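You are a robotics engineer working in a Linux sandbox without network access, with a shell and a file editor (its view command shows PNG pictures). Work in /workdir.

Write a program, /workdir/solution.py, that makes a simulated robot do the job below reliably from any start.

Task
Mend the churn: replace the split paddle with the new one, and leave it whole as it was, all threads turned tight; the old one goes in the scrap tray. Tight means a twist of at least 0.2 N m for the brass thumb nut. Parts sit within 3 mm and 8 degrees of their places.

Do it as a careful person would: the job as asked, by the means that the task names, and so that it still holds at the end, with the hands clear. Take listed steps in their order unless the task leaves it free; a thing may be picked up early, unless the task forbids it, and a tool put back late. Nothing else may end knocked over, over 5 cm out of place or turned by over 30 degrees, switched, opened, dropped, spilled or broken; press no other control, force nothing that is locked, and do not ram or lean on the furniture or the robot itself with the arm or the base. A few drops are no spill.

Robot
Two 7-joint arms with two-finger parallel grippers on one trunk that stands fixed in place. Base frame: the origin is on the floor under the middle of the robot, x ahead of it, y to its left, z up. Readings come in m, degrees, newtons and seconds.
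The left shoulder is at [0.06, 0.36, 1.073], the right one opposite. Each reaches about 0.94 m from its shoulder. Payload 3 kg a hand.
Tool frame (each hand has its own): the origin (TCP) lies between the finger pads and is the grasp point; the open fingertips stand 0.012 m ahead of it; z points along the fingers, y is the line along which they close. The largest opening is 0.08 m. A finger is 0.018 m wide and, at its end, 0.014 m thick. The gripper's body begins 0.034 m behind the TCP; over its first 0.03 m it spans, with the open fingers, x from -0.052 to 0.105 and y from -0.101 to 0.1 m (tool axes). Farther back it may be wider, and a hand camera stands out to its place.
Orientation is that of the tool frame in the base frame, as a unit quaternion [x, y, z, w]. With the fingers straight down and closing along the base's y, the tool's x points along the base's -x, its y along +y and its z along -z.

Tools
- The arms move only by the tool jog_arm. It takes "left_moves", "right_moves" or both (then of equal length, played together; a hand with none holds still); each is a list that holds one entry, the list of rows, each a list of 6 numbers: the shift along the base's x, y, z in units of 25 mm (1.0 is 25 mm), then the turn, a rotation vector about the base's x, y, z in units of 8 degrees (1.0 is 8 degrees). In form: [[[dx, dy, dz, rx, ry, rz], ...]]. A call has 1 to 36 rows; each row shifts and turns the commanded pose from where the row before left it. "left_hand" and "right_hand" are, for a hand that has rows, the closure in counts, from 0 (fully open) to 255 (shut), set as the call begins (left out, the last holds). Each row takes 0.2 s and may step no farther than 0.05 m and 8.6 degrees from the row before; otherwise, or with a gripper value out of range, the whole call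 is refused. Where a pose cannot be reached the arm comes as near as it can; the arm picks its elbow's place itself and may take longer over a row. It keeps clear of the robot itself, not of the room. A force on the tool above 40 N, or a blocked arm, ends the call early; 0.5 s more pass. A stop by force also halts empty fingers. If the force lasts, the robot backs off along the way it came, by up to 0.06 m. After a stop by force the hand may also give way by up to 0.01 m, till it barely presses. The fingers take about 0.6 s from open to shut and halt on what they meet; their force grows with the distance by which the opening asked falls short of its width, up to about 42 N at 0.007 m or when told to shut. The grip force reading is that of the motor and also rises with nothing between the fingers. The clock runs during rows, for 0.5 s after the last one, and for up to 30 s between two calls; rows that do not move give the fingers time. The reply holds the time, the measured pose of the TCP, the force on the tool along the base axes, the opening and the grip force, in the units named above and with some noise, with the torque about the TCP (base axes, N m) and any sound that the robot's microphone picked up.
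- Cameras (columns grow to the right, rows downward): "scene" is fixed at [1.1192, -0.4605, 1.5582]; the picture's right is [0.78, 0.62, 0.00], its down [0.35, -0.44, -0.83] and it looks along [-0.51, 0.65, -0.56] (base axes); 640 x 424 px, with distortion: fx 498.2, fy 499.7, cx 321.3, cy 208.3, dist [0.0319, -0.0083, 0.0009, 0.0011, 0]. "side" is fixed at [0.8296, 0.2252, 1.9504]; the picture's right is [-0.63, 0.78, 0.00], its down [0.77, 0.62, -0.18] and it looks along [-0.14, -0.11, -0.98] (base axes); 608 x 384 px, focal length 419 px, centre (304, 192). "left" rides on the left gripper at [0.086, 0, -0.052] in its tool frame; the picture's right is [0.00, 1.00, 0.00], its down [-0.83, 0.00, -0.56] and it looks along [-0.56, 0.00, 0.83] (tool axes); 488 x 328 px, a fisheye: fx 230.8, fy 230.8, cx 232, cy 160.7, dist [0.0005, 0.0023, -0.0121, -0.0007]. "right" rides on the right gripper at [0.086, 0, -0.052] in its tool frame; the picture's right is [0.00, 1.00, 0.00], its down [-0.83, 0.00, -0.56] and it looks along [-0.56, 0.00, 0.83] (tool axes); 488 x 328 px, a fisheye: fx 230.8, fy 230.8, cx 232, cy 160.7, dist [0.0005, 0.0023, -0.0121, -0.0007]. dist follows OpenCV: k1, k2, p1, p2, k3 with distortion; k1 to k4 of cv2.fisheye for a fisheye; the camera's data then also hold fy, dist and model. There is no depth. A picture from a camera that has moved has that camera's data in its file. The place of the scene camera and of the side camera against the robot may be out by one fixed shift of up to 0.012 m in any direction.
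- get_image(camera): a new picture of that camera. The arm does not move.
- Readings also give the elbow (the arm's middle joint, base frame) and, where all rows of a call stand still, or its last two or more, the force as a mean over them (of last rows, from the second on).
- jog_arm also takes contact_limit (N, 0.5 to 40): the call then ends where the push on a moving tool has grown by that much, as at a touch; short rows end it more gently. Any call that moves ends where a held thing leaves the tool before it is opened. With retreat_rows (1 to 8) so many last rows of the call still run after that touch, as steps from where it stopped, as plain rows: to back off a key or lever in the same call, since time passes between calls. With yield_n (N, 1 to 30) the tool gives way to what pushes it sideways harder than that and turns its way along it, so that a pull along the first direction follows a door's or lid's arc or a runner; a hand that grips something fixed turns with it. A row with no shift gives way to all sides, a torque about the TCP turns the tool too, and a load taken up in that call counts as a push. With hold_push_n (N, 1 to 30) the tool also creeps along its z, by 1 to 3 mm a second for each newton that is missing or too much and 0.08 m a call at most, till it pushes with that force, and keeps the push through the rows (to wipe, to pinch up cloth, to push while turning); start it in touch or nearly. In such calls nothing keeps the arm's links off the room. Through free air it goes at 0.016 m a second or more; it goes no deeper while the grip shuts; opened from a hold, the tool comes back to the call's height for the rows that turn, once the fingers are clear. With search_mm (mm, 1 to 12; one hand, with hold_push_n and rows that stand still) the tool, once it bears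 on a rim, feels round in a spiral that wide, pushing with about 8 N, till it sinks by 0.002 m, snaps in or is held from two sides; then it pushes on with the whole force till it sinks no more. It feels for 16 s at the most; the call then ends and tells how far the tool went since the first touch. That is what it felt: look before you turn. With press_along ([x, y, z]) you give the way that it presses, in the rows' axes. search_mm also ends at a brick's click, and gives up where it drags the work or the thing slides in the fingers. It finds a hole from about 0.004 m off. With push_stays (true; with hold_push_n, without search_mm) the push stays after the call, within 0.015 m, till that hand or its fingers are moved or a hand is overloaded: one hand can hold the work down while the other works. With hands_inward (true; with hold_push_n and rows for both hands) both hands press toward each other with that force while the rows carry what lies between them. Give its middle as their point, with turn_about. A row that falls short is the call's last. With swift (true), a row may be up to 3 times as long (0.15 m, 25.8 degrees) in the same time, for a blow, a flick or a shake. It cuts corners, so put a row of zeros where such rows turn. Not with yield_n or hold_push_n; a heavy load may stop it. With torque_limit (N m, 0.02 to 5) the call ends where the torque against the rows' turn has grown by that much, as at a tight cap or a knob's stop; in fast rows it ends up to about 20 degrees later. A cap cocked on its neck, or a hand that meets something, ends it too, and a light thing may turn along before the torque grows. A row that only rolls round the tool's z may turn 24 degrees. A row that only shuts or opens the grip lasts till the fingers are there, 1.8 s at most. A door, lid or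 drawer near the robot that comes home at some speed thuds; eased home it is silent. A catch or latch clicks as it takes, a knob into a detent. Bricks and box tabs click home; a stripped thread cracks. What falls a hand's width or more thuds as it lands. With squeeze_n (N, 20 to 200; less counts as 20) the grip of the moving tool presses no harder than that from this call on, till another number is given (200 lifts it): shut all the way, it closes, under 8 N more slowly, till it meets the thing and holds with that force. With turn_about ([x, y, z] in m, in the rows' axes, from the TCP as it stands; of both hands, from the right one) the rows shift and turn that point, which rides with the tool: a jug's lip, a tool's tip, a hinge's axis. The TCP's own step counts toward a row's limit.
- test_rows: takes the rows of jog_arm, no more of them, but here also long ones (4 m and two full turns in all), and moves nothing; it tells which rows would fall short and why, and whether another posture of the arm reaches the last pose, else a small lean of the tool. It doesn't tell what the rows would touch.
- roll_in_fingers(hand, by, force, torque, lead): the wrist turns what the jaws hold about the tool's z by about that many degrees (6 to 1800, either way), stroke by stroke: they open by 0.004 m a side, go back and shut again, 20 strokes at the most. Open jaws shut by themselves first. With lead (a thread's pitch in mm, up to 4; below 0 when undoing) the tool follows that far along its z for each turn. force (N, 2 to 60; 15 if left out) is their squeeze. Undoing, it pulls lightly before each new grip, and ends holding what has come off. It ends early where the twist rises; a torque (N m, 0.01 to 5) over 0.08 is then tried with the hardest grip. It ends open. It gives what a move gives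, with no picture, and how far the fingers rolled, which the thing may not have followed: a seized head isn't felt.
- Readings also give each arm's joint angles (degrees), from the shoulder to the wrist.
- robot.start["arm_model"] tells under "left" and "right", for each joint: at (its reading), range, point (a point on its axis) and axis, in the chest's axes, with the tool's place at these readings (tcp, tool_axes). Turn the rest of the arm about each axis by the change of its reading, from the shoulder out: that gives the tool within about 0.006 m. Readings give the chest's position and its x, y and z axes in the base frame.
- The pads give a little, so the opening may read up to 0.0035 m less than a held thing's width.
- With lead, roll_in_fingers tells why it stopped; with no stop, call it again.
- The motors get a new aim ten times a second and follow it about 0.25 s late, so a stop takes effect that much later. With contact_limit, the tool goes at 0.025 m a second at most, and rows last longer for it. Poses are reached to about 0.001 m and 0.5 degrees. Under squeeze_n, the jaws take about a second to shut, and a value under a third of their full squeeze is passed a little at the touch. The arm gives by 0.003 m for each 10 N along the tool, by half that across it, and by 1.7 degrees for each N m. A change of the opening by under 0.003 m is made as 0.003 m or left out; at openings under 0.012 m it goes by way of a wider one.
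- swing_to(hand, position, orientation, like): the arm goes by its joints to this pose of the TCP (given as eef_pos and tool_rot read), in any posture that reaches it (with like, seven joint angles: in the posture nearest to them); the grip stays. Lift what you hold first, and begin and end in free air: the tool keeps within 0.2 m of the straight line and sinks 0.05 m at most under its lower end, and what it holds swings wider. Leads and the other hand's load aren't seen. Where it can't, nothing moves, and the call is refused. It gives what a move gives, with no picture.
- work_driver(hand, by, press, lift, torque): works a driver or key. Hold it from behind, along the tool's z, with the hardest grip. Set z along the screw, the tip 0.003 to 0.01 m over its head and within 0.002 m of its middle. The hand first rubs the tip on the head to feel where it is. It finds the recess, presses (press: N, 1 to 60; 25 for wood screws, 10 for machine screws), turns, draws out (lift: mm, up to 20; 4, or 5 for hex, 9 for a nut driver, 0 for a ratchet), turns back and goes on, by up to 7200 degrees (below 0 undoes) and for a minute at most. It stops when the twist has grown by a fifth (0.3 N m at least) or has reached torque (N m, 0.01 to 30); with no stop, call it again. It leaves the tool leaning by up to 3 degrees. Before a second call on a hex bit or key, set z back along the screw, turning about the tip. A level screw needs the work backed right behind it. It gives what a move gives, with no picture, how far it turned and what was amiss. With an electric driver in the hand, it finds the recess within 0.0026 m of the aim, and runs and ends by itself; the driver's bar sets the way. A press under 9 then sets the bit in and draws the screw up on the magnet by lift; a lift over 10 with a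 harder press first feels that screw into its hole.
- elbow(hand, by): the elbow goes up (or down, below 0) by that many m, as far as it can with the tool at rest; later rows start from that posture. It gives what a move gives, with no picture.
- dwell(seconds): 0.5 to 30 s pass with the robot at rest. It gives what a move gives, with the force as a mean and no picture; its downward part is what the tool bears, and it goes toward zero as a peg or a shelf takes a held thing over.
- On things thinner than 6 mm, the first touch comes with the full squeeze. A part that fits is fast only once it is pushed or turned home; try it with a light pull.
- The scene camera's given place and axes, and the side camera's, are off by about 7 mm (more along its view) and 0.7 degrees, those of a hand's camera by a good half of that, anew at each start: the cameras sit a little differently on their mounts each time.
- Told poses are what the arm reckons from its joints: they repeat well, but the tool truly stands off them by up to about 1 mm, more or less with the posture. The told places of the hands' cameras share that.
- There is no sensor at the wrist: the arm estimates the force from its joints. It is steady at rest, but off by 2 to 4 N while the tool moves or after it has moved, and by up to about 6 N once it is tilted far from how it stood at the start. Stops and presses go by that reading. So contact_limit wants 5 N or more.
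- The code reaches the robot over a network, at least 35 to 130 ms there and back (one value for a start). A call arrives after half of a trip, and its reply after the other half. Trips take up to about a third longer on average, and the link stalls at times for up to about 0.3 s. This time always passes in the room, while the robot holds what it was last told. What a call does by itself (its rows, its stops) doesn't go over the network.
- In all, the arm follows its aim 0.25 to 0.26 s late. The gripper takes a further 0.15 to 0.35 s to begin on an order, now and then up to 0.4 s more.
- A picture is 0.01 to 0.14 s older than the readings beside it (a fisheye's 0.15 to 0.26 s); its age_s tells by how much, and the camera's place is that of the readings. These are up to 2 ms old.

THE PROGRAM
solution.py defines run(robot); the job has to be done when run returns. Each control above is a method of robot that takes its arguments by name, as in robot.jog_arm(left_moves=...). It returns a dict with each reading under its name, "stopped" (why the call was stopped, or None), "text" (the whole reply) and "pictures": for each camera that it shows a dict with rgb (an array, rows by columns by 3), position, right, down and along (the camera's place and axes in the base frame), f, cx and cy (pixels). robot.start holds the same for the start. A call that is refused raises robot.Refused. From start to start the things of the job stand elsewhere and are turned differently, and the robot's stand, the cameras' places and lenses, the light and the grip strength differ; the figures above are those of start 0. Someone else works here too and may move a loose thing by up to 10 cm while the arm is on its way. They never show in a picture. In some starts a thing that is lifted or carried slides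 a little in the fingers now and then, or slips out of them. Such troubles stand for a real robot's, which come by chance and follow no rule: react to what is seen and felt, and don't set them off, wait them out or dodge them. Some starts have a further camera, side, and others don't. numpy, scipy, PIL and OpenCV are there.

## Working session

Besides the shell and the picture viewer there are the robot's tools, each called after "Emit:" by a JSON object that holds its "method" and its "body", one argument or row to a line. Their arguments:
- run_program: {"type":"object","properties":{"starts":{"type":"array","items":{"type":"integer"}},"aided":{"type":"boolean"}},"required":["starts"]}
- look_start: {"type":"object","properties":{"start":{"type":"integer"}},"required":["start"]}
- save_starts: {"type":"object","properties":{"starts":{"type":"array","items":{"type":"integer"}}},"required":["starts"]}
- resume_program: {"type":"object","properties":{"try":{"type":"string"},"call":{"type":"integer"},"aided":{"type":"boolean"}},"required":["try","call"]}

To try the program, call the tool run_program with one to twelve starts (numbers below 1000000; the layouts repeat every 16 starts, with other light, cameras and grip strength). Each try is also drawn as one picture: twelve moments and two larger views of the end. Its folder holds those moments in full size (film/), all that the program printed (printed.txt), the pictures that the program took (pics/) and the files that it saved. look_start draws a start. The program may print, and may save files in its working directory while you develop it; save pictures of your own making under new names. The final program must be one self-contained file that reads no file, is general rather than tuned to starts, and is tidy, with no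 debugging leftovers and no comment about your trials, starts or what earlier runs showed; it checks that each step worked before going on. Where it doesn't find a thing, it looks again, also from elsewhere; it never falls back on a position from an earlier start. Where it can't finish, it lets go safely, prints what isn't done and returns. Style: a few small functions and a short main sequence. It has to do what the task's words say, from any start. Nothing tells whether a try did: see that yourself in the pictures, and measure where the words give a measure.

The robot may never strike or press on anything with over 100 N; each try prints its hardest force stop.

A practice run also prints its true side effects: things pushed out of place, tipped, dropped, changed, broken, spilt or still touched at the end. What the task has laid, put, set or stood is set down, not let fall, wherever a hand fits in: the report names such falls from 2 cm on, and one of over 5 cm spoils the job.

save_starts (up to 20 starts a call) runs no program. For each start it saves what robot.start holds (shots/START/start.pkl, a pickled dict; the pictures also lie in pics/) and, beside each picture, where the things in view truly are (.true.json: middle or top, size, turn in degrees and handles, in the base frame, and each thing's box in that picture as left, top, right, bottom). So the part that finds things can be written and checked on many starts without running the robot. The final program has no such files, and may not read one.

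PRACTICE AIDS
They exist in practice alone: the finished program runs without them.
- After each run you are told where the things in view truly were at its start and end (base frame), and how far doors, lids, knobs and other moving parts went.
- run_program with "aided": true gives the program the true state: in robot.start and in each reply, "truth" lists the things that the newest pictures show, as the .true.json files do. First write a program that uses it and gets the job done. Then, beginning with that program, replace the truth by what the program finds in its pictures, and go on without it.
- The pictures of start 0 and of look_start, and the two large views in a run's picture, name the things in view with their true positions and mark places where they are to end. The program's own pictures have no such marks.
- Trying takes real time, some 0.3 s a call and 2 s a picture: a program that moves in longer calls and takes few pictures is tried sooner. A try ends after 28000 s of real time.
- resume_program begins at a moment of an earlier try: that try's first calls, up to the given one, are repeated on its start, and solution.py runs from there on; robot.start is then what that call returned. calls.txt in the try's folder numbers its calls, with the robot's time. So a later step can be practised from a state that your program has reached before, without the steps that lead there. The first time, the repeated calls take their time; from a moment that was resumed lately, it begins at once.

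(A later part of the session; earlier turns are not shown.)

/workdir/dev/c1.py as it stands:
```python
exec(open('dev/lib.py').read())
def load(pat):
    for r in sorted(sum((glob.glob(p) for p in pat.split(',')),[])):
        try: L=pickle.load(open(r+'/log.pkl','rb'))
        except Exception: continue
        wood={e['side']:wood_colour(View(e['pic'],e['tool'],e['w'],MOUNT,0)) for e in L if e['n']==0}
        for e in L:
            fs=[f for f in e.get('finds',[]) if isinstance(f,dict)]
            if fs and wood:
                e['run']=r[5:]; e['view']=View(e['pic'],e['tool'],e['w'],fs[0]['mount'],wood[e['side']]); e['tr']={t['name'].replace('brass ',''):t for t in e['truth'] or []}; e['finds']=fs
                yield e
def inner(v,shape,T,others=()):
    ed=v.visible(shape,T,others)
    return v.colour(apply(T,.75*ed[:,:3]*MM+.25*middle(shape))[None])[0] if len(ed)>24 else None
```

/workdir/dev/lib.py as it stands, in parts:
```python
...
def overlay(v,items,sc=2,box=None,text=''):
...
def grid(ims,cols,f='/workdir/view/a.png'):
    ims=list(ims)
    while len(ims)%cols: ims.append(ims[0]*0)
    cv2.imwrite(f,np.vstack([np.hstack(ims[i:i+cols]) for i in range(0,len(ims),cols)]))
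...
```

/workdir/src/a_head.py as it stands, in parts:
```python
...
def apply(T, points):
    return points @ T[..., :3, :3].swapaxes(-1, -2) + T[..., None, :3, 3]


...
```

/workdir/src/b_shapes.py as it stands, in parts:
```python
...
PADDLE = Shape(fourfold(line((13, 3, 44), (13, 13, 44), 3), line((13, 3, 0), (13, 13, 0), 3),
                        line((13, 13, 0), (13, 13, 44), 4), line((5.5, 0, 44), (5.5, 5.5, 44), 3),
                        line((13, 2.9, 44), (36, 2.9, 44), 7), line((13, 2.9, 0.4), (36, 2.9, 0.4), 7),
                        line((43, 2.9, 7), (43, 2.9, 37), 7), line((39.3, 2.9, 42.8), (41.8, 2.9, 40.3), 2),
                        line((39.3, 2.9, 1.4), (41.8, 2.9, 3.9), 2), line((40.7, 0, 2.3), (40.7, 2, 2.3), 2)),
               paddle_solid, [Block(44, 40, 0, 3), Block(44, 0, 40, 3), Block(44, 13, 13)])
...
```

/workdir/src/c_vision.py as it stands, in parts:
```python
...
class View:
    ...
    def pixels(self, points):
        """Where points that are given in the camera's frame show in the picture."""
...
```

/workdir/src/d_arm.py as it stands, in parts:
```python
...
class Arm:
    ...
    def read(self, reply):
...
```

Emit:
{"method": "run_program", "body": {
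  "starts": [0,1,2,3,4,5,6,7,8,9],
  "aided": true
}}

```text
start 0: the program ran to its end; ended at 461 s after 216 calls; force stops 0; side effects: none; picture: runs/024_start0/film.png
truly, at the start (base frame, m): new paddle middle [0.77, -0.102, 0.882], turned -137.0 degrees; brass thumb nut middle [0.73, 0.05, 1.017], turned -90.0 degrees; split paddle middle [0.73, 0.05, 0.986], turned -90.0 degrees; scrap tray top [0.826, 0.339, 0.864], turned -118.0 degrees
truly, at the end (base frame, m): new paddle middle [1.116, 0.026, 0.893], turned -88.0 degrees; brass thumb nut middle [0.712, 0.213, 0.869], turned 86.0 degrees; split paddle middle [0.824, 0.337, 0.886], turned -88.0 degrees; scrap tray top [0.826, 0.339, 0.864], turned -118.0 degrees
truly, parts that move: keeper tray slides from 0 (shut) to 270 (open) mm: 0.1 at the start, 0.1 to 0.1 on the way, 0.1 at the end; ripening tomato tray slides from 0 (shut) to 270 (open) mm: 0 at the start, 0 to 0 on the way, 0 at the end; pippin tray slides from 0 (shut) to 270 (open) mm: 0 at the start, 0 to 0 on the way, 0 at the end; pearmain tray slides from 0 (shut) to 270 (open) mm: 0 at the start, 0 to 0 on the way, 0 at the end; winter lemon tray slides from 0 (shut) to 270 (open) mm: 0 at the start, 0 to 0 on the way, 0 at the end; early quince tray slides from 0 (shut) to 270 (open) mm: 0 at the start, 0 to 0 on the way, 0 at the end; produce scale pan slides from -1 (shut) to 14 (open) mm: 0 at the start, 0 to 0 on the way, 0 at the end
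#74 DROP split paddle from [ 32.  97. 174.] -> (array([ 53., 158.,  21.]), 0)
#74 dropped; looking for it
#90   recovered in 51 s
#101 DROP new paddle from [  40. -153.  111.] -> (array([  46., -152.,   21.]), 0)
#101 dropped; looking for it
#128   recovered in 95 s
#140 DROP new paddle from [107. 124. 174.] -> (array([105., 124.,  21.]), 0)
#140 dropped; looking for it
#156   recovered in 56 s
#166 DROP new paddle from [ 84.  99. 173.] -> (array([386., -24.,  32.]), 90)
#166 dropped; looking for it
#205 Stopped: the new paddle is nowhere to be seen. Not done: paddle drops
robot time 461.1

start 1: the program ran to its end; ended at 449 s after 222 calls; force stops 0; side effects: dasher split was dropped, not set down; picture: runs/024_start1/film.png
truly, at the start (base frame, m): new paddle middle [0.755, 0.025, 0.882], turned -69.0 degrees; brass thumb nut middle [0.73, 0.15, 1.017], turned -90.0 degrees; split paddle middle [0.73, 0.15, 0.986], turned -90.0 degrees; scrap tray top [0.784, 0.35, 0.864], turned -79.0 degrees; scrap tray middle [0.784, 0.35, 0.871], turned -79.0 degrees
truly, at the end (base frame, m): new paddle middle [0.806, 0.295, 0.904], turned 144.0 degrees; brass thumb nut middle [0.689, -0.051, 0.869], turned 69.0 degrees; split paddle middle [0.788, 0.35, 0.886], turned -138.0 degrees; scrap tray top [0.784, 0.349, 0.864], turned -79.0 degrees
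truly, parts that move: ripening tomato tray slides from 0 (shut) to 270 (open) mm: 0 at the start, 0 to 0 on the way, 0 at the end; keeper tray slides from 0 (shut) to 270 (open) mm: 0.1 at the start, 0.1 to 0.1 on the way, 0.1 at the end; winter lemon tray slides from 0 (shut) to 270 (open) mm: 0 at the start, 0 to 0 on the way, 0 at the end; early quince tray slides from 0 (shut) to 270 (open) mm: 0 at the start, 0 to 0 on the way, 0 at the end; pippin tray slides from 0 (shut) to 270 (open) mm: 0 at the start, 0 to 0 on the way, 0 at the end; pearmain tray slides from 0 (shut) to 270 (open) mm: 0 at the start, 0 to 0 on the way, 0 at the end; produce scale pan slides from -1 (shut) to 14 (open) mm: 0 at the start, 0 to 0 on the way, 0 at the end
#82 DROP split paddle from [ 37. 131. 176.] -> (array([ 56., 181.,  26.]), 0)
#82 dropped; looking for it
#98   recovered in 47 s
#111 DROP new paddle from [  50. -201.  144.] -> None
#111 dropped; looking for it
#129   recovered in 66 s
#140 DROP new paddle from [ -1. 260. 174.] -> (array([ 55., 391.,  22.]), 180)
#140 dropped; looking for it
#157   recovered in 55 s
#166 DROP new paddle from [ -0. 228. 174.] -> (array([ 77., 145.,  44.]), 90)
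#166 dropped; looking for it
#211 Stopped: the new paddle is nowhere to be seen. Not done: paddle drops
robot time 448.5

start 2: the program ran to its end; ended at 350 s after 141 calls; force stops 0; side effects: dasher split was dropped, not set down; picture: runs/024_start2/film.png
truly, at the start (base frame, m): new paddle middle [0.733, -0.116, 0.882], turned -20.0 degrees; brass thumb nut middle [0.68, 0.05, 1.017], turned -90.0 degrees; split paddle middle [0.68, 0.05, 0.986], turned -90.0 degrees; scrap tray top [0.814, 0.224, 0.864], turned -108.0 degrees
truly, at the end (base frame, m): new paddle middle [0.733, -0.116, 0.882], turned -20.0 degrees; brass thumb nut middle [0.66, 0.211, 0.869], turned 88.0 degrees; split paddle middle [0.805, 0.227, 0.886], turned -81.0 degrees; scrap tray top [0.814, 0.224, 0.864], turned -108.0 degrees
truly, parts that move: ripening tomato tray slides from 0 (shut) to 270 (open) mm: 0 at the start, 0 to 0 on the way, 0 at the end; keeper tray slides from 0 (shut) to 270 (open) mm: 0.1 at the start, 0.1 to 0.1 on the way, 0.1 at the end; pippin tray slides from 0 (shut) to 270 (open) mm: 0 at the start, 0 to 0 on the way, 0 at the end; pearmain tray slides from 0 (shut) to 270 (open) mm: 0 at the start, 0 to 0 on the way, 0 at the end; produce scale pan slides from -1 (shut) to 14 (open) mm: 0 at the start, 0 to 0 on the way, 0 at the end; winter lemon tray slides from 0 (shut) to 270 (open) mm: 0 at the start, 0 to 0 on the way, 0 at the end
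#75 DROP split paddle from [135. 171. 175.] -> (array([125., 177.,  25.]), 0)
#75 dropped; looking for it
#136 Stopped: the split paddle is nowhere to be seen. Not done: paddle drops
robot time 350.0

start 3: the program ran to its end; ended at 354 s after 142 calls; force stops 0; side effects: dasher split was dropped, not set down; picture: runs/024_start3/film.png
truly, at the start (base frame, m): new paddle middle [0.813, 0.051, 0.882], turned 109.0 degrees; brass thumb nut middle [0.68, 0.15, 1.017], turned -90.0 degrees; split paddle middle [0.68, 0.15, 0.986], turned -90.0 degrees; scrap tray top [0.761, 0.354, 0.864], turned -58.0 degrees
truly, at the end (base frame, m): new paddle middle [0.813, 0.051, 0.882], turned 109.0 degrees; brass thumb nut middle [0.681, -0.032, 0.869], turned 63.0 degrees; split paddle middle [0.753, 0.357, 0.897], turned -8.0 degrees; scrap tray top [0.761, 0.354, 0.864], turned -58.0 degrees
truly, parts that move: ripening tomato tray slides from 0 (shut) to 270 (open) mm: 0 at the start, 0 to 0 on the way, 0 at the end; keeper tray slides from 0 (shut) to 270 (open) mm: 0.1 at the start, 0.1 to 0.1 on the way, 0.1 at the end; winter lemon tray slides from 0 (shut) to 270 (open) mm: 0 at the start, 0 to 0 on the way, 0 at the end; early quince tray slides from 0 (shut) to 270 (open) mm: 0 at the start, 0 to 0 on the way, 0 at the end; pippin tray slides from 0 (shut) to 270 (open) mm: 0 at the start, 0 to 0 on the way, 0 at the end
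#73 DROP split paddle from [ 36.  86. 175.] -> (array([ 73., 207.,  37.]), 90)
#73 dropped; looking for it
#137 Stopped: the split paddle cannot be picked up. Not done: paddle drops
robot time 354.2

start 4: the program ran to its end; ended at 273 s after 120 calls; force stops 0; side effects: dasher split was dropped, not set down; picture: runs/024_start4/film.png
truly, at the start (base frame, m): new paddle middle [0.802, -0.18, 0.882], turned 114.0 degrees; brass thumb nut middle [0.68, 0.05, 1.017], turned -90.0 degrees; split paddle middle [0.68, 0.05, 0.986], turned -90.0 degrees; scrap tray top [0.697, 0.249, 0.864], turned -93.0 degrees
truly, at the end (base frame, m): new paddle middle [0.802, -0.18, 0.882], turned 114.0 degrees; brass thumb nut middle [0.679, -0.115, 0.869], turned 91.0 degrees; split paddle middle [0.632, 0.137, 0.893], turned -149.0 degrees; scrap tray top [0.697, 0.25, 0.864], turned -93.0 degrees
truly, parts that move: ripening tomato tray slides from 0 (shut) to 270 (open) mm: 0 at the start, 0 to 0 on the way, 0 at the end; keeper tray slides from 0 (shut) to 270 (open) mm: 0.1 at the start, 0.1 to 0.1 on the way, 0.1 at the end; winter lemon tray slides from 0 (shut) to 270 (open) mm: 0 at the start, 0 to 0 on the way, 0 at the end; early quince tray slides from 0 (shut) to 270 (open) mm: 0 at the start, 0 to 0 on the way, 0 at the end; pippin tray slides from 0 (shut) to 270 (open) mm: 0 at the start, 0 to 0 on the way, 0 at the end; produce scale pan slides from -1 (shut) to 14 (open) mm: 0 at the start, 0 to 0 on the way, 0 at the end
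#74 DROP split paddle from [  0.   1. 175.] -> (array([-47.,  88.,  33.]), 90)
#74 dropped; looking for it
#115 Stopped: the split paddle is nowhere to be seen. Not done: paddle drops
robot time 273.0

start 5: the program ran to its end; ended at 227 s after 110 calls; force stops 0; side effects: dasher split was dropped, not set down; picture: runs/024_start5/film.png
truly, at the start (base frame, m): new paddle middle [0.67, -0.081, 0.882], turned 50.0 degrees; brass thumb nut middle [0.68, 0.05, 1.017], turned -90.0 degrees; split paddle middle [0.68, 0.05, 0.986], turned -90.0 degrees; scrap tray top [0.761, 0.342, 0.864], turned -101.0 degrees; scrap tray middle [0.761, 0.342, 0.871], turned -101.0 degrees
truly, at the end (base frame, m): new paddle middle [0.67, -0.081, 0.882], turned 50.0 degrees; brass thumb nut middle [0.657, 0.212, 0.869], turned 91.0 degrees; split paddle middle [0.846, 0.241, 0.892], turned -129.0 degrees; scrap tray top [0.761, 0.342, 0.864], turned -101.0 degrees
truly, parts that move: keeper tray slides from 0 (shut) to 270 (open) mm: 0.1 at the start, 0.1 to 0.1 on the way, 0.1 at the end; ripening tomato tray slides from 0 (shut) to 270 (open) mm: 0 at the start, 0 to 0 on the way, 0 at the end; pippin tray slides from 0 (shut) to 270 (open) mm: 0 at the start, 0 to 0 on the way, 0 at the end; pearmain tray slides from 0 (shut) to 270 (open) mm: 0 at the start, 0 to 0 on the way, 0 at the end; produce scale pan slides from -1 (shut) to 14 (open) mm: 0 at the start, 0 to 0 on the way, 0 at the end
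#72 DROP split paddle from [  8.  32. 173.] -> (array([166., 191.,  31.]), 27)
#72 dropped; looking for it
#105 Stopped: the split paddle is nowhere to be seen. Not done: paddle drops
robot time 227.2

start 6: the program ran to its end; ended at 241 s after 117 calls; force stops 0; side effects: dasher split was dropped, not set down; picture: runs/024_start6/film.png
truly, at the start (base frame, m): new paddle middle [0.747, -0.127, 0.882], turned -144.0 degrees; brass thumb nut middle [0.68, 0.15, 1.017], turned -90.0 degrees; split paddle middle [0.68, 0.15, 0.986], turned -90.0 degrees; scrap tray top [0.753, 0.389, 0.864], turned -99.0 degrees
truly, at the end (base frame, m): new paddle middle [0.747, -0.127, 0.882], turned -144.0 degrees; brass thumb nut middle [0.658, -0.013, 0.869], turned 66.0 degrees; split paddle middle [0.753, 0.385, 0.886], turned -99.0 degrees; scrap tray top [0.753, 0.389, 0.864], turned -99.0 degrees
truly, parts that move: ripening tomato tray slides from 0 (shut) to 270 (open) mm: 0 at the start, 0 to 0 on the way, 0 at the end; keeper tray slides from 0 (shut) to 270 (open) mm: 0.1 at the start, 0.1 to 0.1 on the way, 0.1 at the end; winter lemon tray slides from 0 (shut) to 270 (open) mm: 0 at the start, 0 to 0 on the way, 0 at the end; early quince tray slides from 0 (shut) to 270 (open) mm: 0 at the start, 0 to 0 on the way, 0 at the end; pippin tray slides from 0 (shut) to 270 (open) mm: 0 at the start, 0 to 0 on the way, 0 at the end; pearmain tray slides from 0 (shut) to 270 (open) mm: 0 at the start, 0 to 0 on the way, 0 at the end
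#75 DROP split paddle from [ 73. 234. 174.] -> (array([ 73., 235.,  25.]), 0)
#75 dropped; looking for it
#112 Stopped: the split paddle cannot be picked up. Not done: paddle drops
robot time 240.9

start 7: the program ran to its end; ended at 307 s after 161 calls; force stops 0; side effects: dasher new on the floor; picture: runs/024_start7/film.png
truly, at the start (base frame, m): new paddle middle [0.762, -0.095, 0.882], turned 129.0 degrees; brass thumb nut middle [0.68, 0.1, 1.017], turned -90.0 degrees; split paddle middle [0.68, 0.1, 0.986], turned -90.0 degrees; scrap tray top [0.788, 0.341, 0.864], turned -51.0 degrees
truly, at the end (base frame, m): new paddle middle [0.252, 0.638, 0.033], turned -33.0 degrees; brass thumb nut middle [0.657, -0.06, 0.869], turned -34.0 degrees; split paddle middle [0.788, 0.34, 0.886], turned -82.0 degrees; scrap tray top [0.788, 0.341, 0.864], turned -51.0 degrees
truly, parts that move: keeper tray slides from 0 (shut) to 270 (open) mm: 0.1 at the start, 0.1 to 0.1 on the way, 0.1 at the end; ripening tomato tray slides from 0 (shut) to 270 (open) mm: 0 at the start, 0 to 0 on the way, 0 at the end; winter lemon tray slides from 0 (shut) to 270 (open) mm: 0 at the start, 0 to 0 on the way, 0 at the end; early quince tray slides from 0 (shut) to 270 (open) mm: 0 at the start, 0 to 0 on the way, 0 at the end; pippin tray slides from 0 (shut) to 270 (open) mm: 0 at the start, 0 to 0 on the way, 0 at the end; pearmain tray slides from 0 (shut) to 270 (open) mm: 0 at the start, 0 to 0 on the way, 0 at the end
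#74 DROP split paddle from [ 38.  90. 175.] -> (array([ 50., 123.,  22.]), 0)
#74 dropped; looking for it
#90   recovered in 49 s
#105 DROP new paddle from [  47. -167.  174.] -> (array([  51., -150.,   22.]), 0)
#105 dropped; looking for it
#125   recovered in 71 s
#134 DROP new paddle from [ -5.  32. 175.] -> (array([-428.,  538., -827.]), 90)
#134 dropped; looking for it
#152 Stopped: neither hand gets at the new paddle. Not done: paddle drops
robot time 306.7

start 8: the program ran to its end; ended at 414 s after 156 calls; force stops 0; side effects: dasher split was dropped, not set down; picture: runs/024_start8/film.png
truly, at the start (base frame, m): new paddle middle [0.775, 0.135, 0.882], turned -154.0 degrees; brass thumb nut middle [0.63, 0.2, 1.017], turned -90.0 degrees; split paddle middle [0.63, 0.2, 0.986], turned -90.0 degrees; scrap tray top [0.65, 0.384, 0.864], turned -80.0 degrees; scrap tray middle [0.65, 0.384, 0.871], turned -80.0 degrees
truly, at the end (base frame, m): new paddle middle [0.775, 0.135, 0.882], turned -154.0 degrees; brass thumb nut middle [0.588, 0.059, 0.869], turned 66.0 degrees; split paddle middle [0.646, 0.38, 0.886], turned -80.0 degrees; scrap tray top [0.65, 0.384, 0.864], turned -80.0 degrees; scrap tray middle [0.65, 0.384, 0.871], turned -80.0 degrees
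truly, parts that move: ripening tomato tray slides from 0 (shut) to 270 (open) mm: 0 at the start, 0 to 0 on the way, 0 at the end; keeper tray slides from 0 (shut) to 270 (open) mm: 0.1 at the start, 0.1 to 0.1 on the way, 0.1 at the end; winter lemon tray slides from 0 (shut) to 270 (open) mm: 0 at the start, 0 to 0 on the way, 0 at the end; early quince tray slides from 0 (shut) to 270 (open) mm: 0 at the start, 0 to 0 on the way, 0 at the end; pippin tray slides from 0 (shut) to 270 (open) mm: 0 at the start, 0 to 0 on the way, 0 at the end
#74 DROP split paddle from [ 16. 180. 126.] -> (array([ 16., 180.,  25.]), 0)
#74 dropped; looking for it
#151 Stopped: the split paddle cannot be picked up. Not done: paddle drops
robot time 414.0

start 9: the program ran to its end; ended at 567 s after 207 calls; force stops 0; side effects: dasher split was dropped, not set down; picture: runs/024_start9/film.png
truly, at the start (base frame, m): new paddle middle [0.851, -0.03, 0.882], turned -10.0 degrees; brass thumb nut middle [0.68, 0.05, 1.017], turned -90.0 degrees; split paddle middle [0.68, 0.05, 0.986], turned -90.0 degrees; scrap tray top [0.746, 0.23, 0.864], turned -96.0 degrees; scrap tray middle [0.746, 0.23, 0.871], turned -96.0 degrees
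truly, at the end (base frame, m): new paddle middle [0.851, -0.03, 0.882], turned -10.0 degrees; brass thumb nut middle [0.662, -0.133, 0.869], turned 89.0 degrees; split paddle middle [0.743, 0.201, 0.886], turned -96.0 degrees; scrap tray top [0.746, 0.23, 0.864], turned -96.0 degrees
truly, parts that move: ripening tomato tray slides from 0 (shut) to 270 (open) mm: 0 at the start, 0 to 0 on the way, 0 at the end; keeper tray slides from 0 (shut) to 270 (open) mm: 0.1 at the start, 0.1 to 0.1 on the way, 0.1 at the end; winter lemon tray slides from 0 (shut) to 270 (open) mm: 0 at the start, 0 to 0 on the way, 0 at the end; early quince tray slides from 0 (shut) to 270 (open) mm: 0 at the start, 0 to 0 on the way, 0 at the end; pippin tray slides from 0 (shut) to 270 (open) mm: 0 at the start, 0 to 0 on the way, 0 at the end; produce scale pan slides from -1 (shut) to 14 (open) mm: 0 at the start, 0 to 0 on the way, 0 at the end
#71 DROP split paddle from [ 58. 147. 174.] -> (array([ 63., 151.,  25.]), 0)
#71 dropped; looking for it
#202 Stopped: the split paddle is nowhere to be seen. Not done: paddle drops
robot time 566.8
```

```bash
cd /workdir && for s in 2 6 8; do echo == $s; sed -n '/DROP/,$p' runs/024_start$s/log.txt | grep -v "truth\|get_" | cut -c1-190 | head -22; done
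```

```text
== 2
>>> DROP split paddle from [135. 171. 175.] -> (array([125., 177.,  25.]), 0)
>>> dropped; looking for it
#76 t135.2 L jog_ n1 d[0.0,0.0,0.0,0.0,0.0,0.0] {'left_hand': 0} -> [814.8,222.3,1046.4,-32.6,-0.4,-0.2] F[1.4,-1.8,-0.2] T[0.08,-0.02,0.01] w0.0801 g0.1 q7 -21.5 
      find split paddle: None support 0.00 cpu 2.9
#78 t141.3 L jog_ n13 d[-294.8,-72.3,173.6,0.3,0.3,32.6] {'left_hand': 0} -> [519.4,149.8,1219.9,-0.1,0.3,0.3] F[2.2,-1.8,1.1] T[0.24,0.17,-0.08] w0.0801 g0.1 q7 23.6 
      find split paddle: ([813.0, 228.3, 889.8, -16.9, 45.0, -0.0], 'mid', [827.9, 223.8, 905.3], 'tilt 45') support 0.69 cpu 2.8
      plan left w 0.006 open 0.054 hand [813.7, 228.1, 934.3, -16.9, 3.0, 0.0] cpu 0.1
#80 t148.4 L jog_ n16 d[293.7,78.1,-235.7,0.4,3.0,-16.9] {'left_hand': 83} -> [813.8,228.2,984.2,-16.8,3.3,0.1] F[-0.6,-0.5,1.3] T[-0.03,-0.1,-0.01] w0.054 g0.1 q7 -6.0 
      find split paddle: None support 0.00 cpu 2.9
      find split paddle: None support 0.00 cpu 2.8
#82 t157.8 L jog_ n15 d[-293.7,-78.1,235.7,-0.4,-3.0,16.9] {'left_hand': 0} -> [520.3,149.4,1219.6,0.2,0.3,-0.1] F[0.8,-2.3,1.7] T[0.31,-0.06,0.02] w0.0801 g0.1 q7 23.6 
      find split paddle: None support 0.00 cpu 3.0
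#84 t163.4 L jog_ n10 d[30.0,-230.0,0.0,0.0,0.0,0.0] {'left_hand': 0} -> [550.5,-80.7,1219.3,0.2,0.3,-0.1] F[-0.9,-2.2,0.5] T[0.08,-0.15,-0.05] w0.0801 g0.1 q7 45.3 
      find split paddle: None support 0.00 cpu 2.9
#86 t170.5 L jog_ n18 d[-30.0,500.0,0.0,0.0,0.0,0.0] {'left_hand': 0} -> [520.0,418.8,1219.6,0.2,0.3,-0.1] F[-0.3,-1.2,0.4] T[-0.06,-0.1,0.05] w0.0801 g0.0 q7 -4.2 
      find split paddle: ([670.7, 68.4, 969.7, -174.3, 77.9, -40.3], 'mid', [655.7, 52.6, 973.2], 'tilt 81') support 0.59 cpu 2.5
      plan left w 0.044 open 0.059 hand [653.3, 57.8, 986.0, -39.7, -21.8, -9.9] cpu 0.1
#88 t177.4 L jog_ n16 d[133.3,-362.2,-184.0,-16.2,-17.0,-41.5] {'left_hand': 67} -> [652.8,56.7,1035.5,-39.6,-21.8,-9.8] F[-0.1,-2.0,3.3] T[0.41,0.1,0.14] w0.0591 g0.0 q7 -32.5 
      find split paddle: ([837.3, -36.0, 893.5, -40.3, 45.0, 90.0], 'mid', [823.0, -52.8, 893.5], 'tilt 90') support 0.55 cpu 2.7
      plan right w 0.065 open 0.08 hand [817.9, -58.9, 920.5, 49.7, -30.0, 0.0] cpu 0.9
#90 t185.2 L jog_ n18 d[-233.3,362.2,214.0,16.2,17.0,41.5] {} -> [419.2,419.2,1248.9,0.1,0.2,0.0] F[0.2,-1.1,1.7] T[0.15,-0.03,0.05] w0.0591 g0.1 q7 -3.6 
#91 t190.3 R jog_ n23 d[397.9,361.1,-279.5,12.2,-26.4,49.7] {'right_hand': 0} -> [817.2,-59.9,969.7,49.9,-30.1,-0.1] F[1.9,-1.7,0.6] T[0.04,0.16,0.11] w0.0801 g0.0 q7 -46.2 
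== 6
>>> DROP split paddle from [ 73. 234. 174.] -> (array([ 73., 235.,  25.]), 0)
>>> dropped; looking for it
#76 t132.3 L jog_ n1 d[0.0,0.0,0.0,0.0,0.0,0.0] {'left_hand': 0} -> [752.7,384.7,1045.3,36.1,-0.1,0.2] F[-1.0,-0.7,1.9] T[0.16,-0.22,-0.07] w0.0799 g0.0 q7 32.8 
      find split paddle: None support 0.00 cpu 2.5
#78 t138.2 L jog_ n14 d[-232.7,-234.8,174.7,-0.2,0.0,-36.1] {'left_hand': 0} -> [519.5,150.2,1219.8,-0.0,0.0,-0.2] F[1.3,-1.5,0.2] T[0.24,0.12,0.05] w0.0799 g0.2 q7 23.3 
      find split paddle: ([762.2, 393.3, 883.4, 46.9, 30.0, 35.3], 'mid', [777.7, 391.1, 899.0], 'tilt 45') support 0.65 cpu 2.6
      plan left w 0.065 open 0.08 hand [764.3, 393.0, 923.7, -7.8, 5.0, 0.0] cpu 0.1
#80 t144.9 L jog_ n17 d[244.3,243.0,-246.3,0.3,5.0,-7.8] {'left_hand': 0} -> [764.2,393.4,973.6,-7.8,4.9,0.1] F[0.3,-1.1,1.0] T[0.01,0.03,0.2] w0.0799 g0.1 q7 -11.0 
      find split paddle: ([757.2, 370.9, 883.8, 49.2, 28.8, 38.5], 'mid', [773.0, 368.3, 898.9], 'tilt 47') support 0.58 cpu 2.6
      plan left w 0.065 open 0.08 hand [760.3, 368.7, 924.0, -7.3, -3.3, 2.6] cpu 0.1
#82 t148.9 L jog_ n3 d[-4.1,-24.2,0.3,1.5,-8.6,0.5] {'left_hand': 0} -> [759.5,369.1,974.3,-7.2,-3.3,2.7] F[0.9,-2.3,0.4] T[0.27,0.0,0.05] w0.0799 g0.0 q7 -7.3 
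      find split paddle: ([760.9, 400.9, 880.8, 49.2, 25.7, 35.3], 'mid', [775.6, 398.5, 896.9], 'tilt 43') support 0.57 cpu 2.5
      plan left w 0.065 open 0.08 hand [761.1, 398.4, 921.0, -5.4, 2.5, 3.5] cpu 0.1
#84 t152.6 L jog_ n2 d[0.8,29.6,-3.0,1.6,5.7,1.9] {'left_hand': 0} -> [760.7,399.0,970.7,-5.4,2.6,3.6] F[0.0,-1.2,0.6] T[0.18,-0.09,0.05] w0.0799 g0.0 q7 -7.6 
      find split paddle: ([754.9, 370.8, 882.5, 45.4, 30.0, 35.3], 'mid', [770.3, 368.3, 898.1], 'tilt 45') support 0.64 cpu 2.8
      plan left w 0.065 open 0.08 hand [757.0, 370.4, 922.8, -9.3, 5.0, -0.0] cpu 0.1
#86 t156.6 L jog_ n2 d[-4.1,-27.9,1.8,-3.2,2.9,-3.7] {'left_hand': 0} -> [756.5,370.5,973.0,-9.3,4.9,-0.1] F[-0.7,-1.8,-0.5] T[0.18,-0.02,-0.02] w0.0799 g0.0 q7 -10.6 
      find split paddle: ([758.5, 375.5, 882.7, 45.4, 30.0, 35.3], 'mid', [773.8, 373.0, 898.3], 'tilt 45') support 0.62 cpu 2.4
#88 t159.8 L jog_ n1 d[3.5,4.7,0.2,0.0,-0.0,-0.1] {} -> [760.4,376.0,973.3,-9.3,4.9,-0.1] F[-1.2,-0.5,1.4] T[0.07,-0.34,-0.07] w0.0799 g0.1 q7 -11.0 
#89 t162.6 L jog_ n11 d[0.0,0.0,-50.3,-0.0,-0.0,0.0] {'contact_limit': 8} -> [760.4,375.8,922.4,-9.3,4.9,-0.1] F[0.7,-1.5,1.0] T[0.17,-0.06,0.22] w0.0799 g0.0 q7 -11.0 
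#90 t164.1 L jog_ n1 d[0.0,0.0,0.0,0.0,0.0,0.0] {'left_hand': 255} -> [760.2,375.6,922.4,-9.2,4.9,-0.1] F[0.0,-2.0,1.1] T[0.29,-0.13,0.19] w0.0 g26.9 q7 -11.0 
#91 t165.5 L jog_ n1 d[0.0,0.0,0.0,0.0,0.0,0.0] {'left_hand': 0} -> [760.2,375.6,922.4,-9.2,4.9,-0.1] F[0.1,-2.0,1.0] T[0.28,-0.11,0.18] w0.0799 g0.1 q7 -11.0 
== 8
>>> DROP split paddle from [ 16. 180. 126.] -> (array([ 16., 180.,  25.]), 0)
>>> dropped; looking for it
#75 t131.0 L jog_ n1 d[0.0,0.0,0.0,0.0,0.0,0.0] {'left_hand': 0} -> [646.9,380.0,997.4,54.7,-0.0,0.3] F[-1.2,-0.9,0.5] T[0.01,-0.21,-0.19] w0.08 g0.0 q7 52.0 
      find split paddle: None support 0.00 cpu 2.7
#77 t137.1 L jog_ n14 d[-126.9,-230.0,222.6,-0.2,-0.1,-54.7] {'left_hand': 0} -> [519.5,150.0,1220.2,0.1,0.0,0.0] F[-0.9,-1.1,1.1] T[0.11,-0.15,-0.01] w0.08 g0.2 q7 23.5 
      find split paddle: ([652.9, 374.1, 894.7, 33.5, 48.1, 17.9], 'mid', [669.6, 377.1, 908.7], 'tilt 50') support 0.61 cpu 2.8
      plan left w 0.006 open 0.054 hand [659.9, 367.0, 938.1, 20.1, 0.5, 11.8] cpu 0.4
#79 t144.3 L jog_ n15 d[139.9,217.0,-231.9,11.5,2.5,20.0] {'left_hand': 83} -> [659.4,366.7,987.5,20.2,0.6,11.9] F[-0.8,-1.5,0.6] T[0.19,-0.23,-0.02] w0.0538 g0.0 q7 28.3 
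      find split paddle: ([657.1, 664.4, 892.4, -94.7, 45.0, 90.0], 'mid', [635.2, 666.2, 892.4], 'tilt 90') support 0.59 cpu 2.0
      plan left w 0.044 open 0.059 hand [635.2, 666.2, 906.4, -94.7, 0.0, 0.0] cpu 0.0
#81 t151.9 L jog_ n25 d[-24.7,299.2,-31.7,-8.2,5.7,-114.8] {'left_hand': 67} -> [635.3,665.7,956.5,-94.5,0.0,0.2] F[-1.0,0.1,0.1] T[-0.08,-0.3,-0.09] w0.0589 g0.1 q7 -124.3 
      find split paddle: None support 0.00 cpu 2.5
      find split paddle: None support 0.00 cpu 2.7
#83 t162.1 L jog_ n22 d[-115.2,-516.2,263.6,-0.0,0.0,94.7] {'left_hand': 0} -> [520.0,148.5,1220.6,0.1,-0.1,0.1] F[-0.5,0.0,-0.4] T[-0.19,-0.14,-0.15] w0.08 g0.1 q7 21.5 
      find split paddle: ([652.5, 373.7, 896.7, 36.0, 47.1, 19.6], 'mid', [669.1, 376.7, 910.8], 'tilt 50') support 0.62 cpu 3.3
      plan left w 0.006 open 0.054 hand [659.6, 365.6, 939.9, 21.3, -0.2, 13.2] cpu 0.4
#85 t169.8 L jog_ n15 d[139.6,215.6,-230.1,13.0,2.2,21.4] {'left_hand': 83} -> [659.4,364.6,989.8,21.4,0.0,13.4] F[-0.4,-1.4,0.8] T[0.1,-0.2,0.11] w0.0538 g0.0 q7 34.0 
      find split paddle: None support 0.00 cpu 3.0
      find split paddle: ([567.7, 647.5, 909.8, 58.5, 86.7, 62.9], 'mid', [589.7, 645.8, 910.3], 'tilt 89') support 0.55 cpu 3.1
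      plan left w 0.044 open 0.059 hand [589.8, 652.2, 922.8, 84.9, 27.1, -1.7] cpu 0.1
#87 t180.1 L jog_ n18 d[-69.8,286.6,-17.1,-29.1,4.7,66.9] {'left_hand': 67} -> [589.6,651.7,972.6,84.8,27.2,-1.7] F[-0.1,-1.1,0.6] T[0.06,-0.1,-0.05] w0.0589 g0.0 q7 40.4 
      find split paddle: ([640.6, 489.7, 885.1, -23.1, 28.3, 51.8], 'mid', [639.8, 471.3, 897.1], 'tilt 57') support 0.55 cpu 2.7
```

```bash
cd /workdir && cat > dev/c5.py <<'E'
import sys
exec(open('dev/c1.py').read())
ims=[]
for a in sys.argv[2:]:
    r,k=a.split('#'); name=sys.argv[1]
    es=[e for e in load('runs/'+r) if any(f['thing']==name and f['f']=='find' and f['fallen'] for f in e['finds'])]; e=es[int(k)]
    v=e['view']; t=e['tr'].get(name); f=[f for f in e['finds'] if f['thing']==name and f['f']=='find'][0]
    im=overlay(v,[(PADDLE,f['r'][0])],1.25,text=f"{r} #{e['n']} {f['r'][1]:.2f}")
    if t: cv2.circle(im,tuple((v.pixels(apply(inv(v.camera),np.array([t['centre']])))[0]*1.25).astype(int).tolist()),3,(0,0,255),-1)
    ims.append(im)
grid(ims,2)
E
python3 dev/c5.py 'split paddle' 024_start2#0 024_start6#0 024_start8#0 024_start9#0 024_start3#0 024_start4#0
```

```text
(no output)
```

View /workdir/view/a.png

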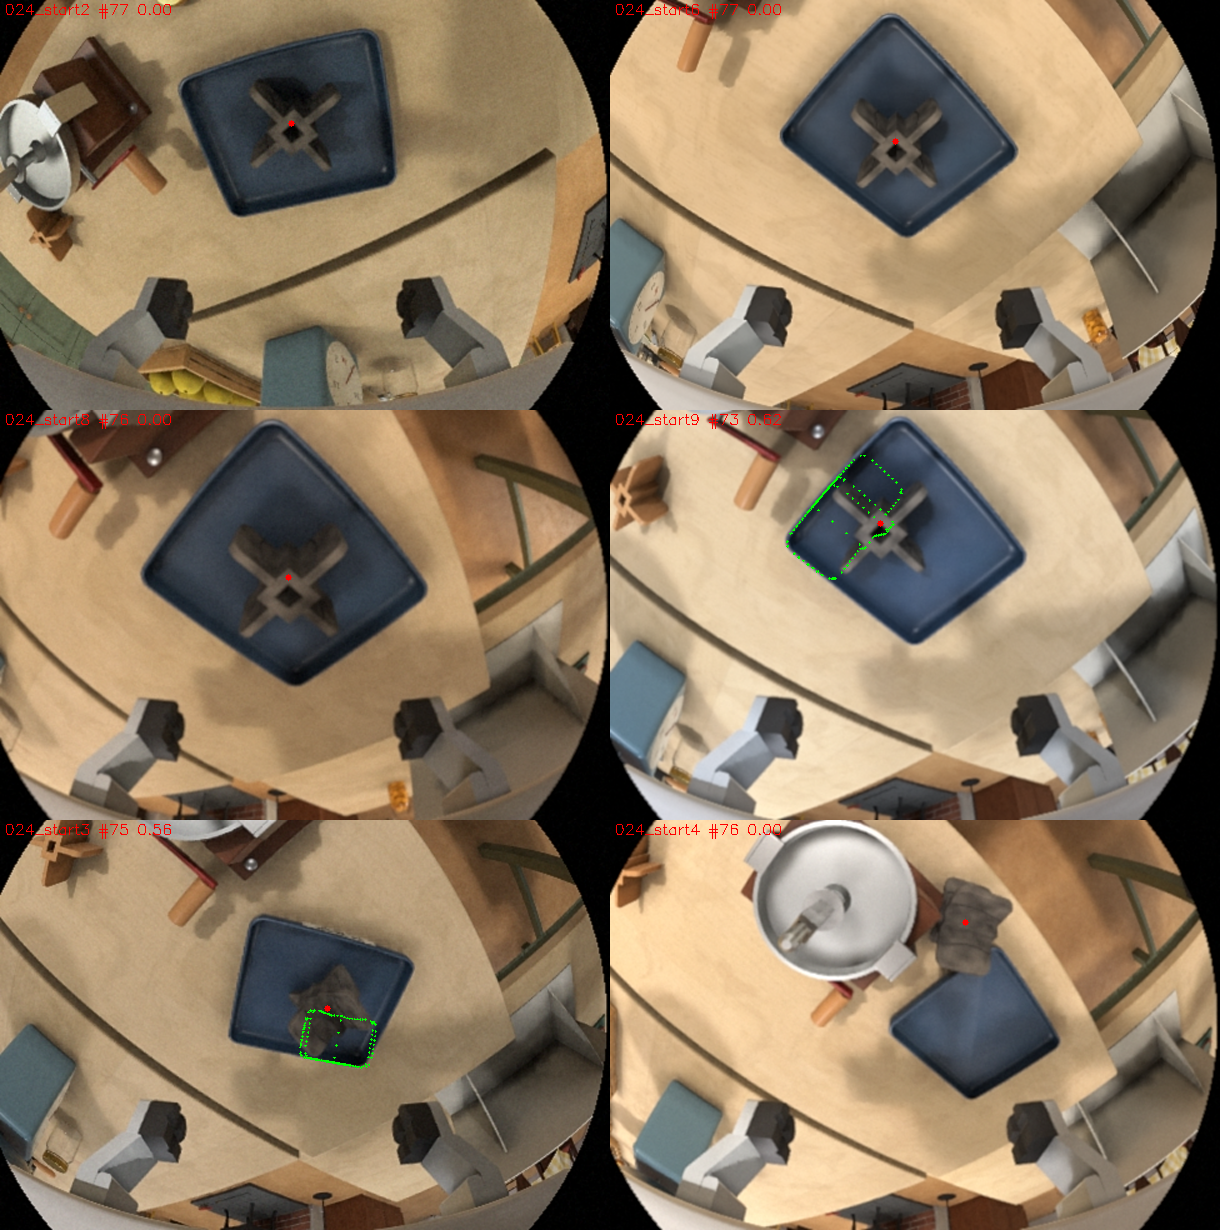

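```bash
cd /workdir && cat > dev/c6.py <<'E'
import sys
exec(open('dev/c1.py').read())
ims=[]
for a in sys.argv[1:]:
    name,r,k=a.split('#'); name={'o':'split paddle','n':'new paddle','t':'thumb nut'}[name]
    es=[e for e in load('runs/'+r) if any(f['thing']==name and f['f']=='find' and f['fallen'] for f in e['finds'])]; e=es[int(k)]
    v=e['view']; c=np.log(cv2.GaussianBlur(v.image,(0,0),.7)+8)-v.wood
    m=np.dstack([np.clip(f(c)/.15,0,1) for f in (weathered,brassy,orange)])*255
    ims.append(np.hstack([v.lens['rgb'][:,:,::-1],m.astype(np.uint8)])[:,:])
grid([cv2.resize(i,None,fx=.68,fy=.68,interpolation=cv2.INTER_AREA) for i in ims],2)
E
python3 dev/c6.py o#024_start2#0 o#024_start2#1 o#024_start8#0 o#024_start9#0 o#024_start3#0 o#024_start4#0 o#024_start5#0 n#024_start1#-12 t#022_start38#0 t#021_start11#0
```

```text
(no output)
```

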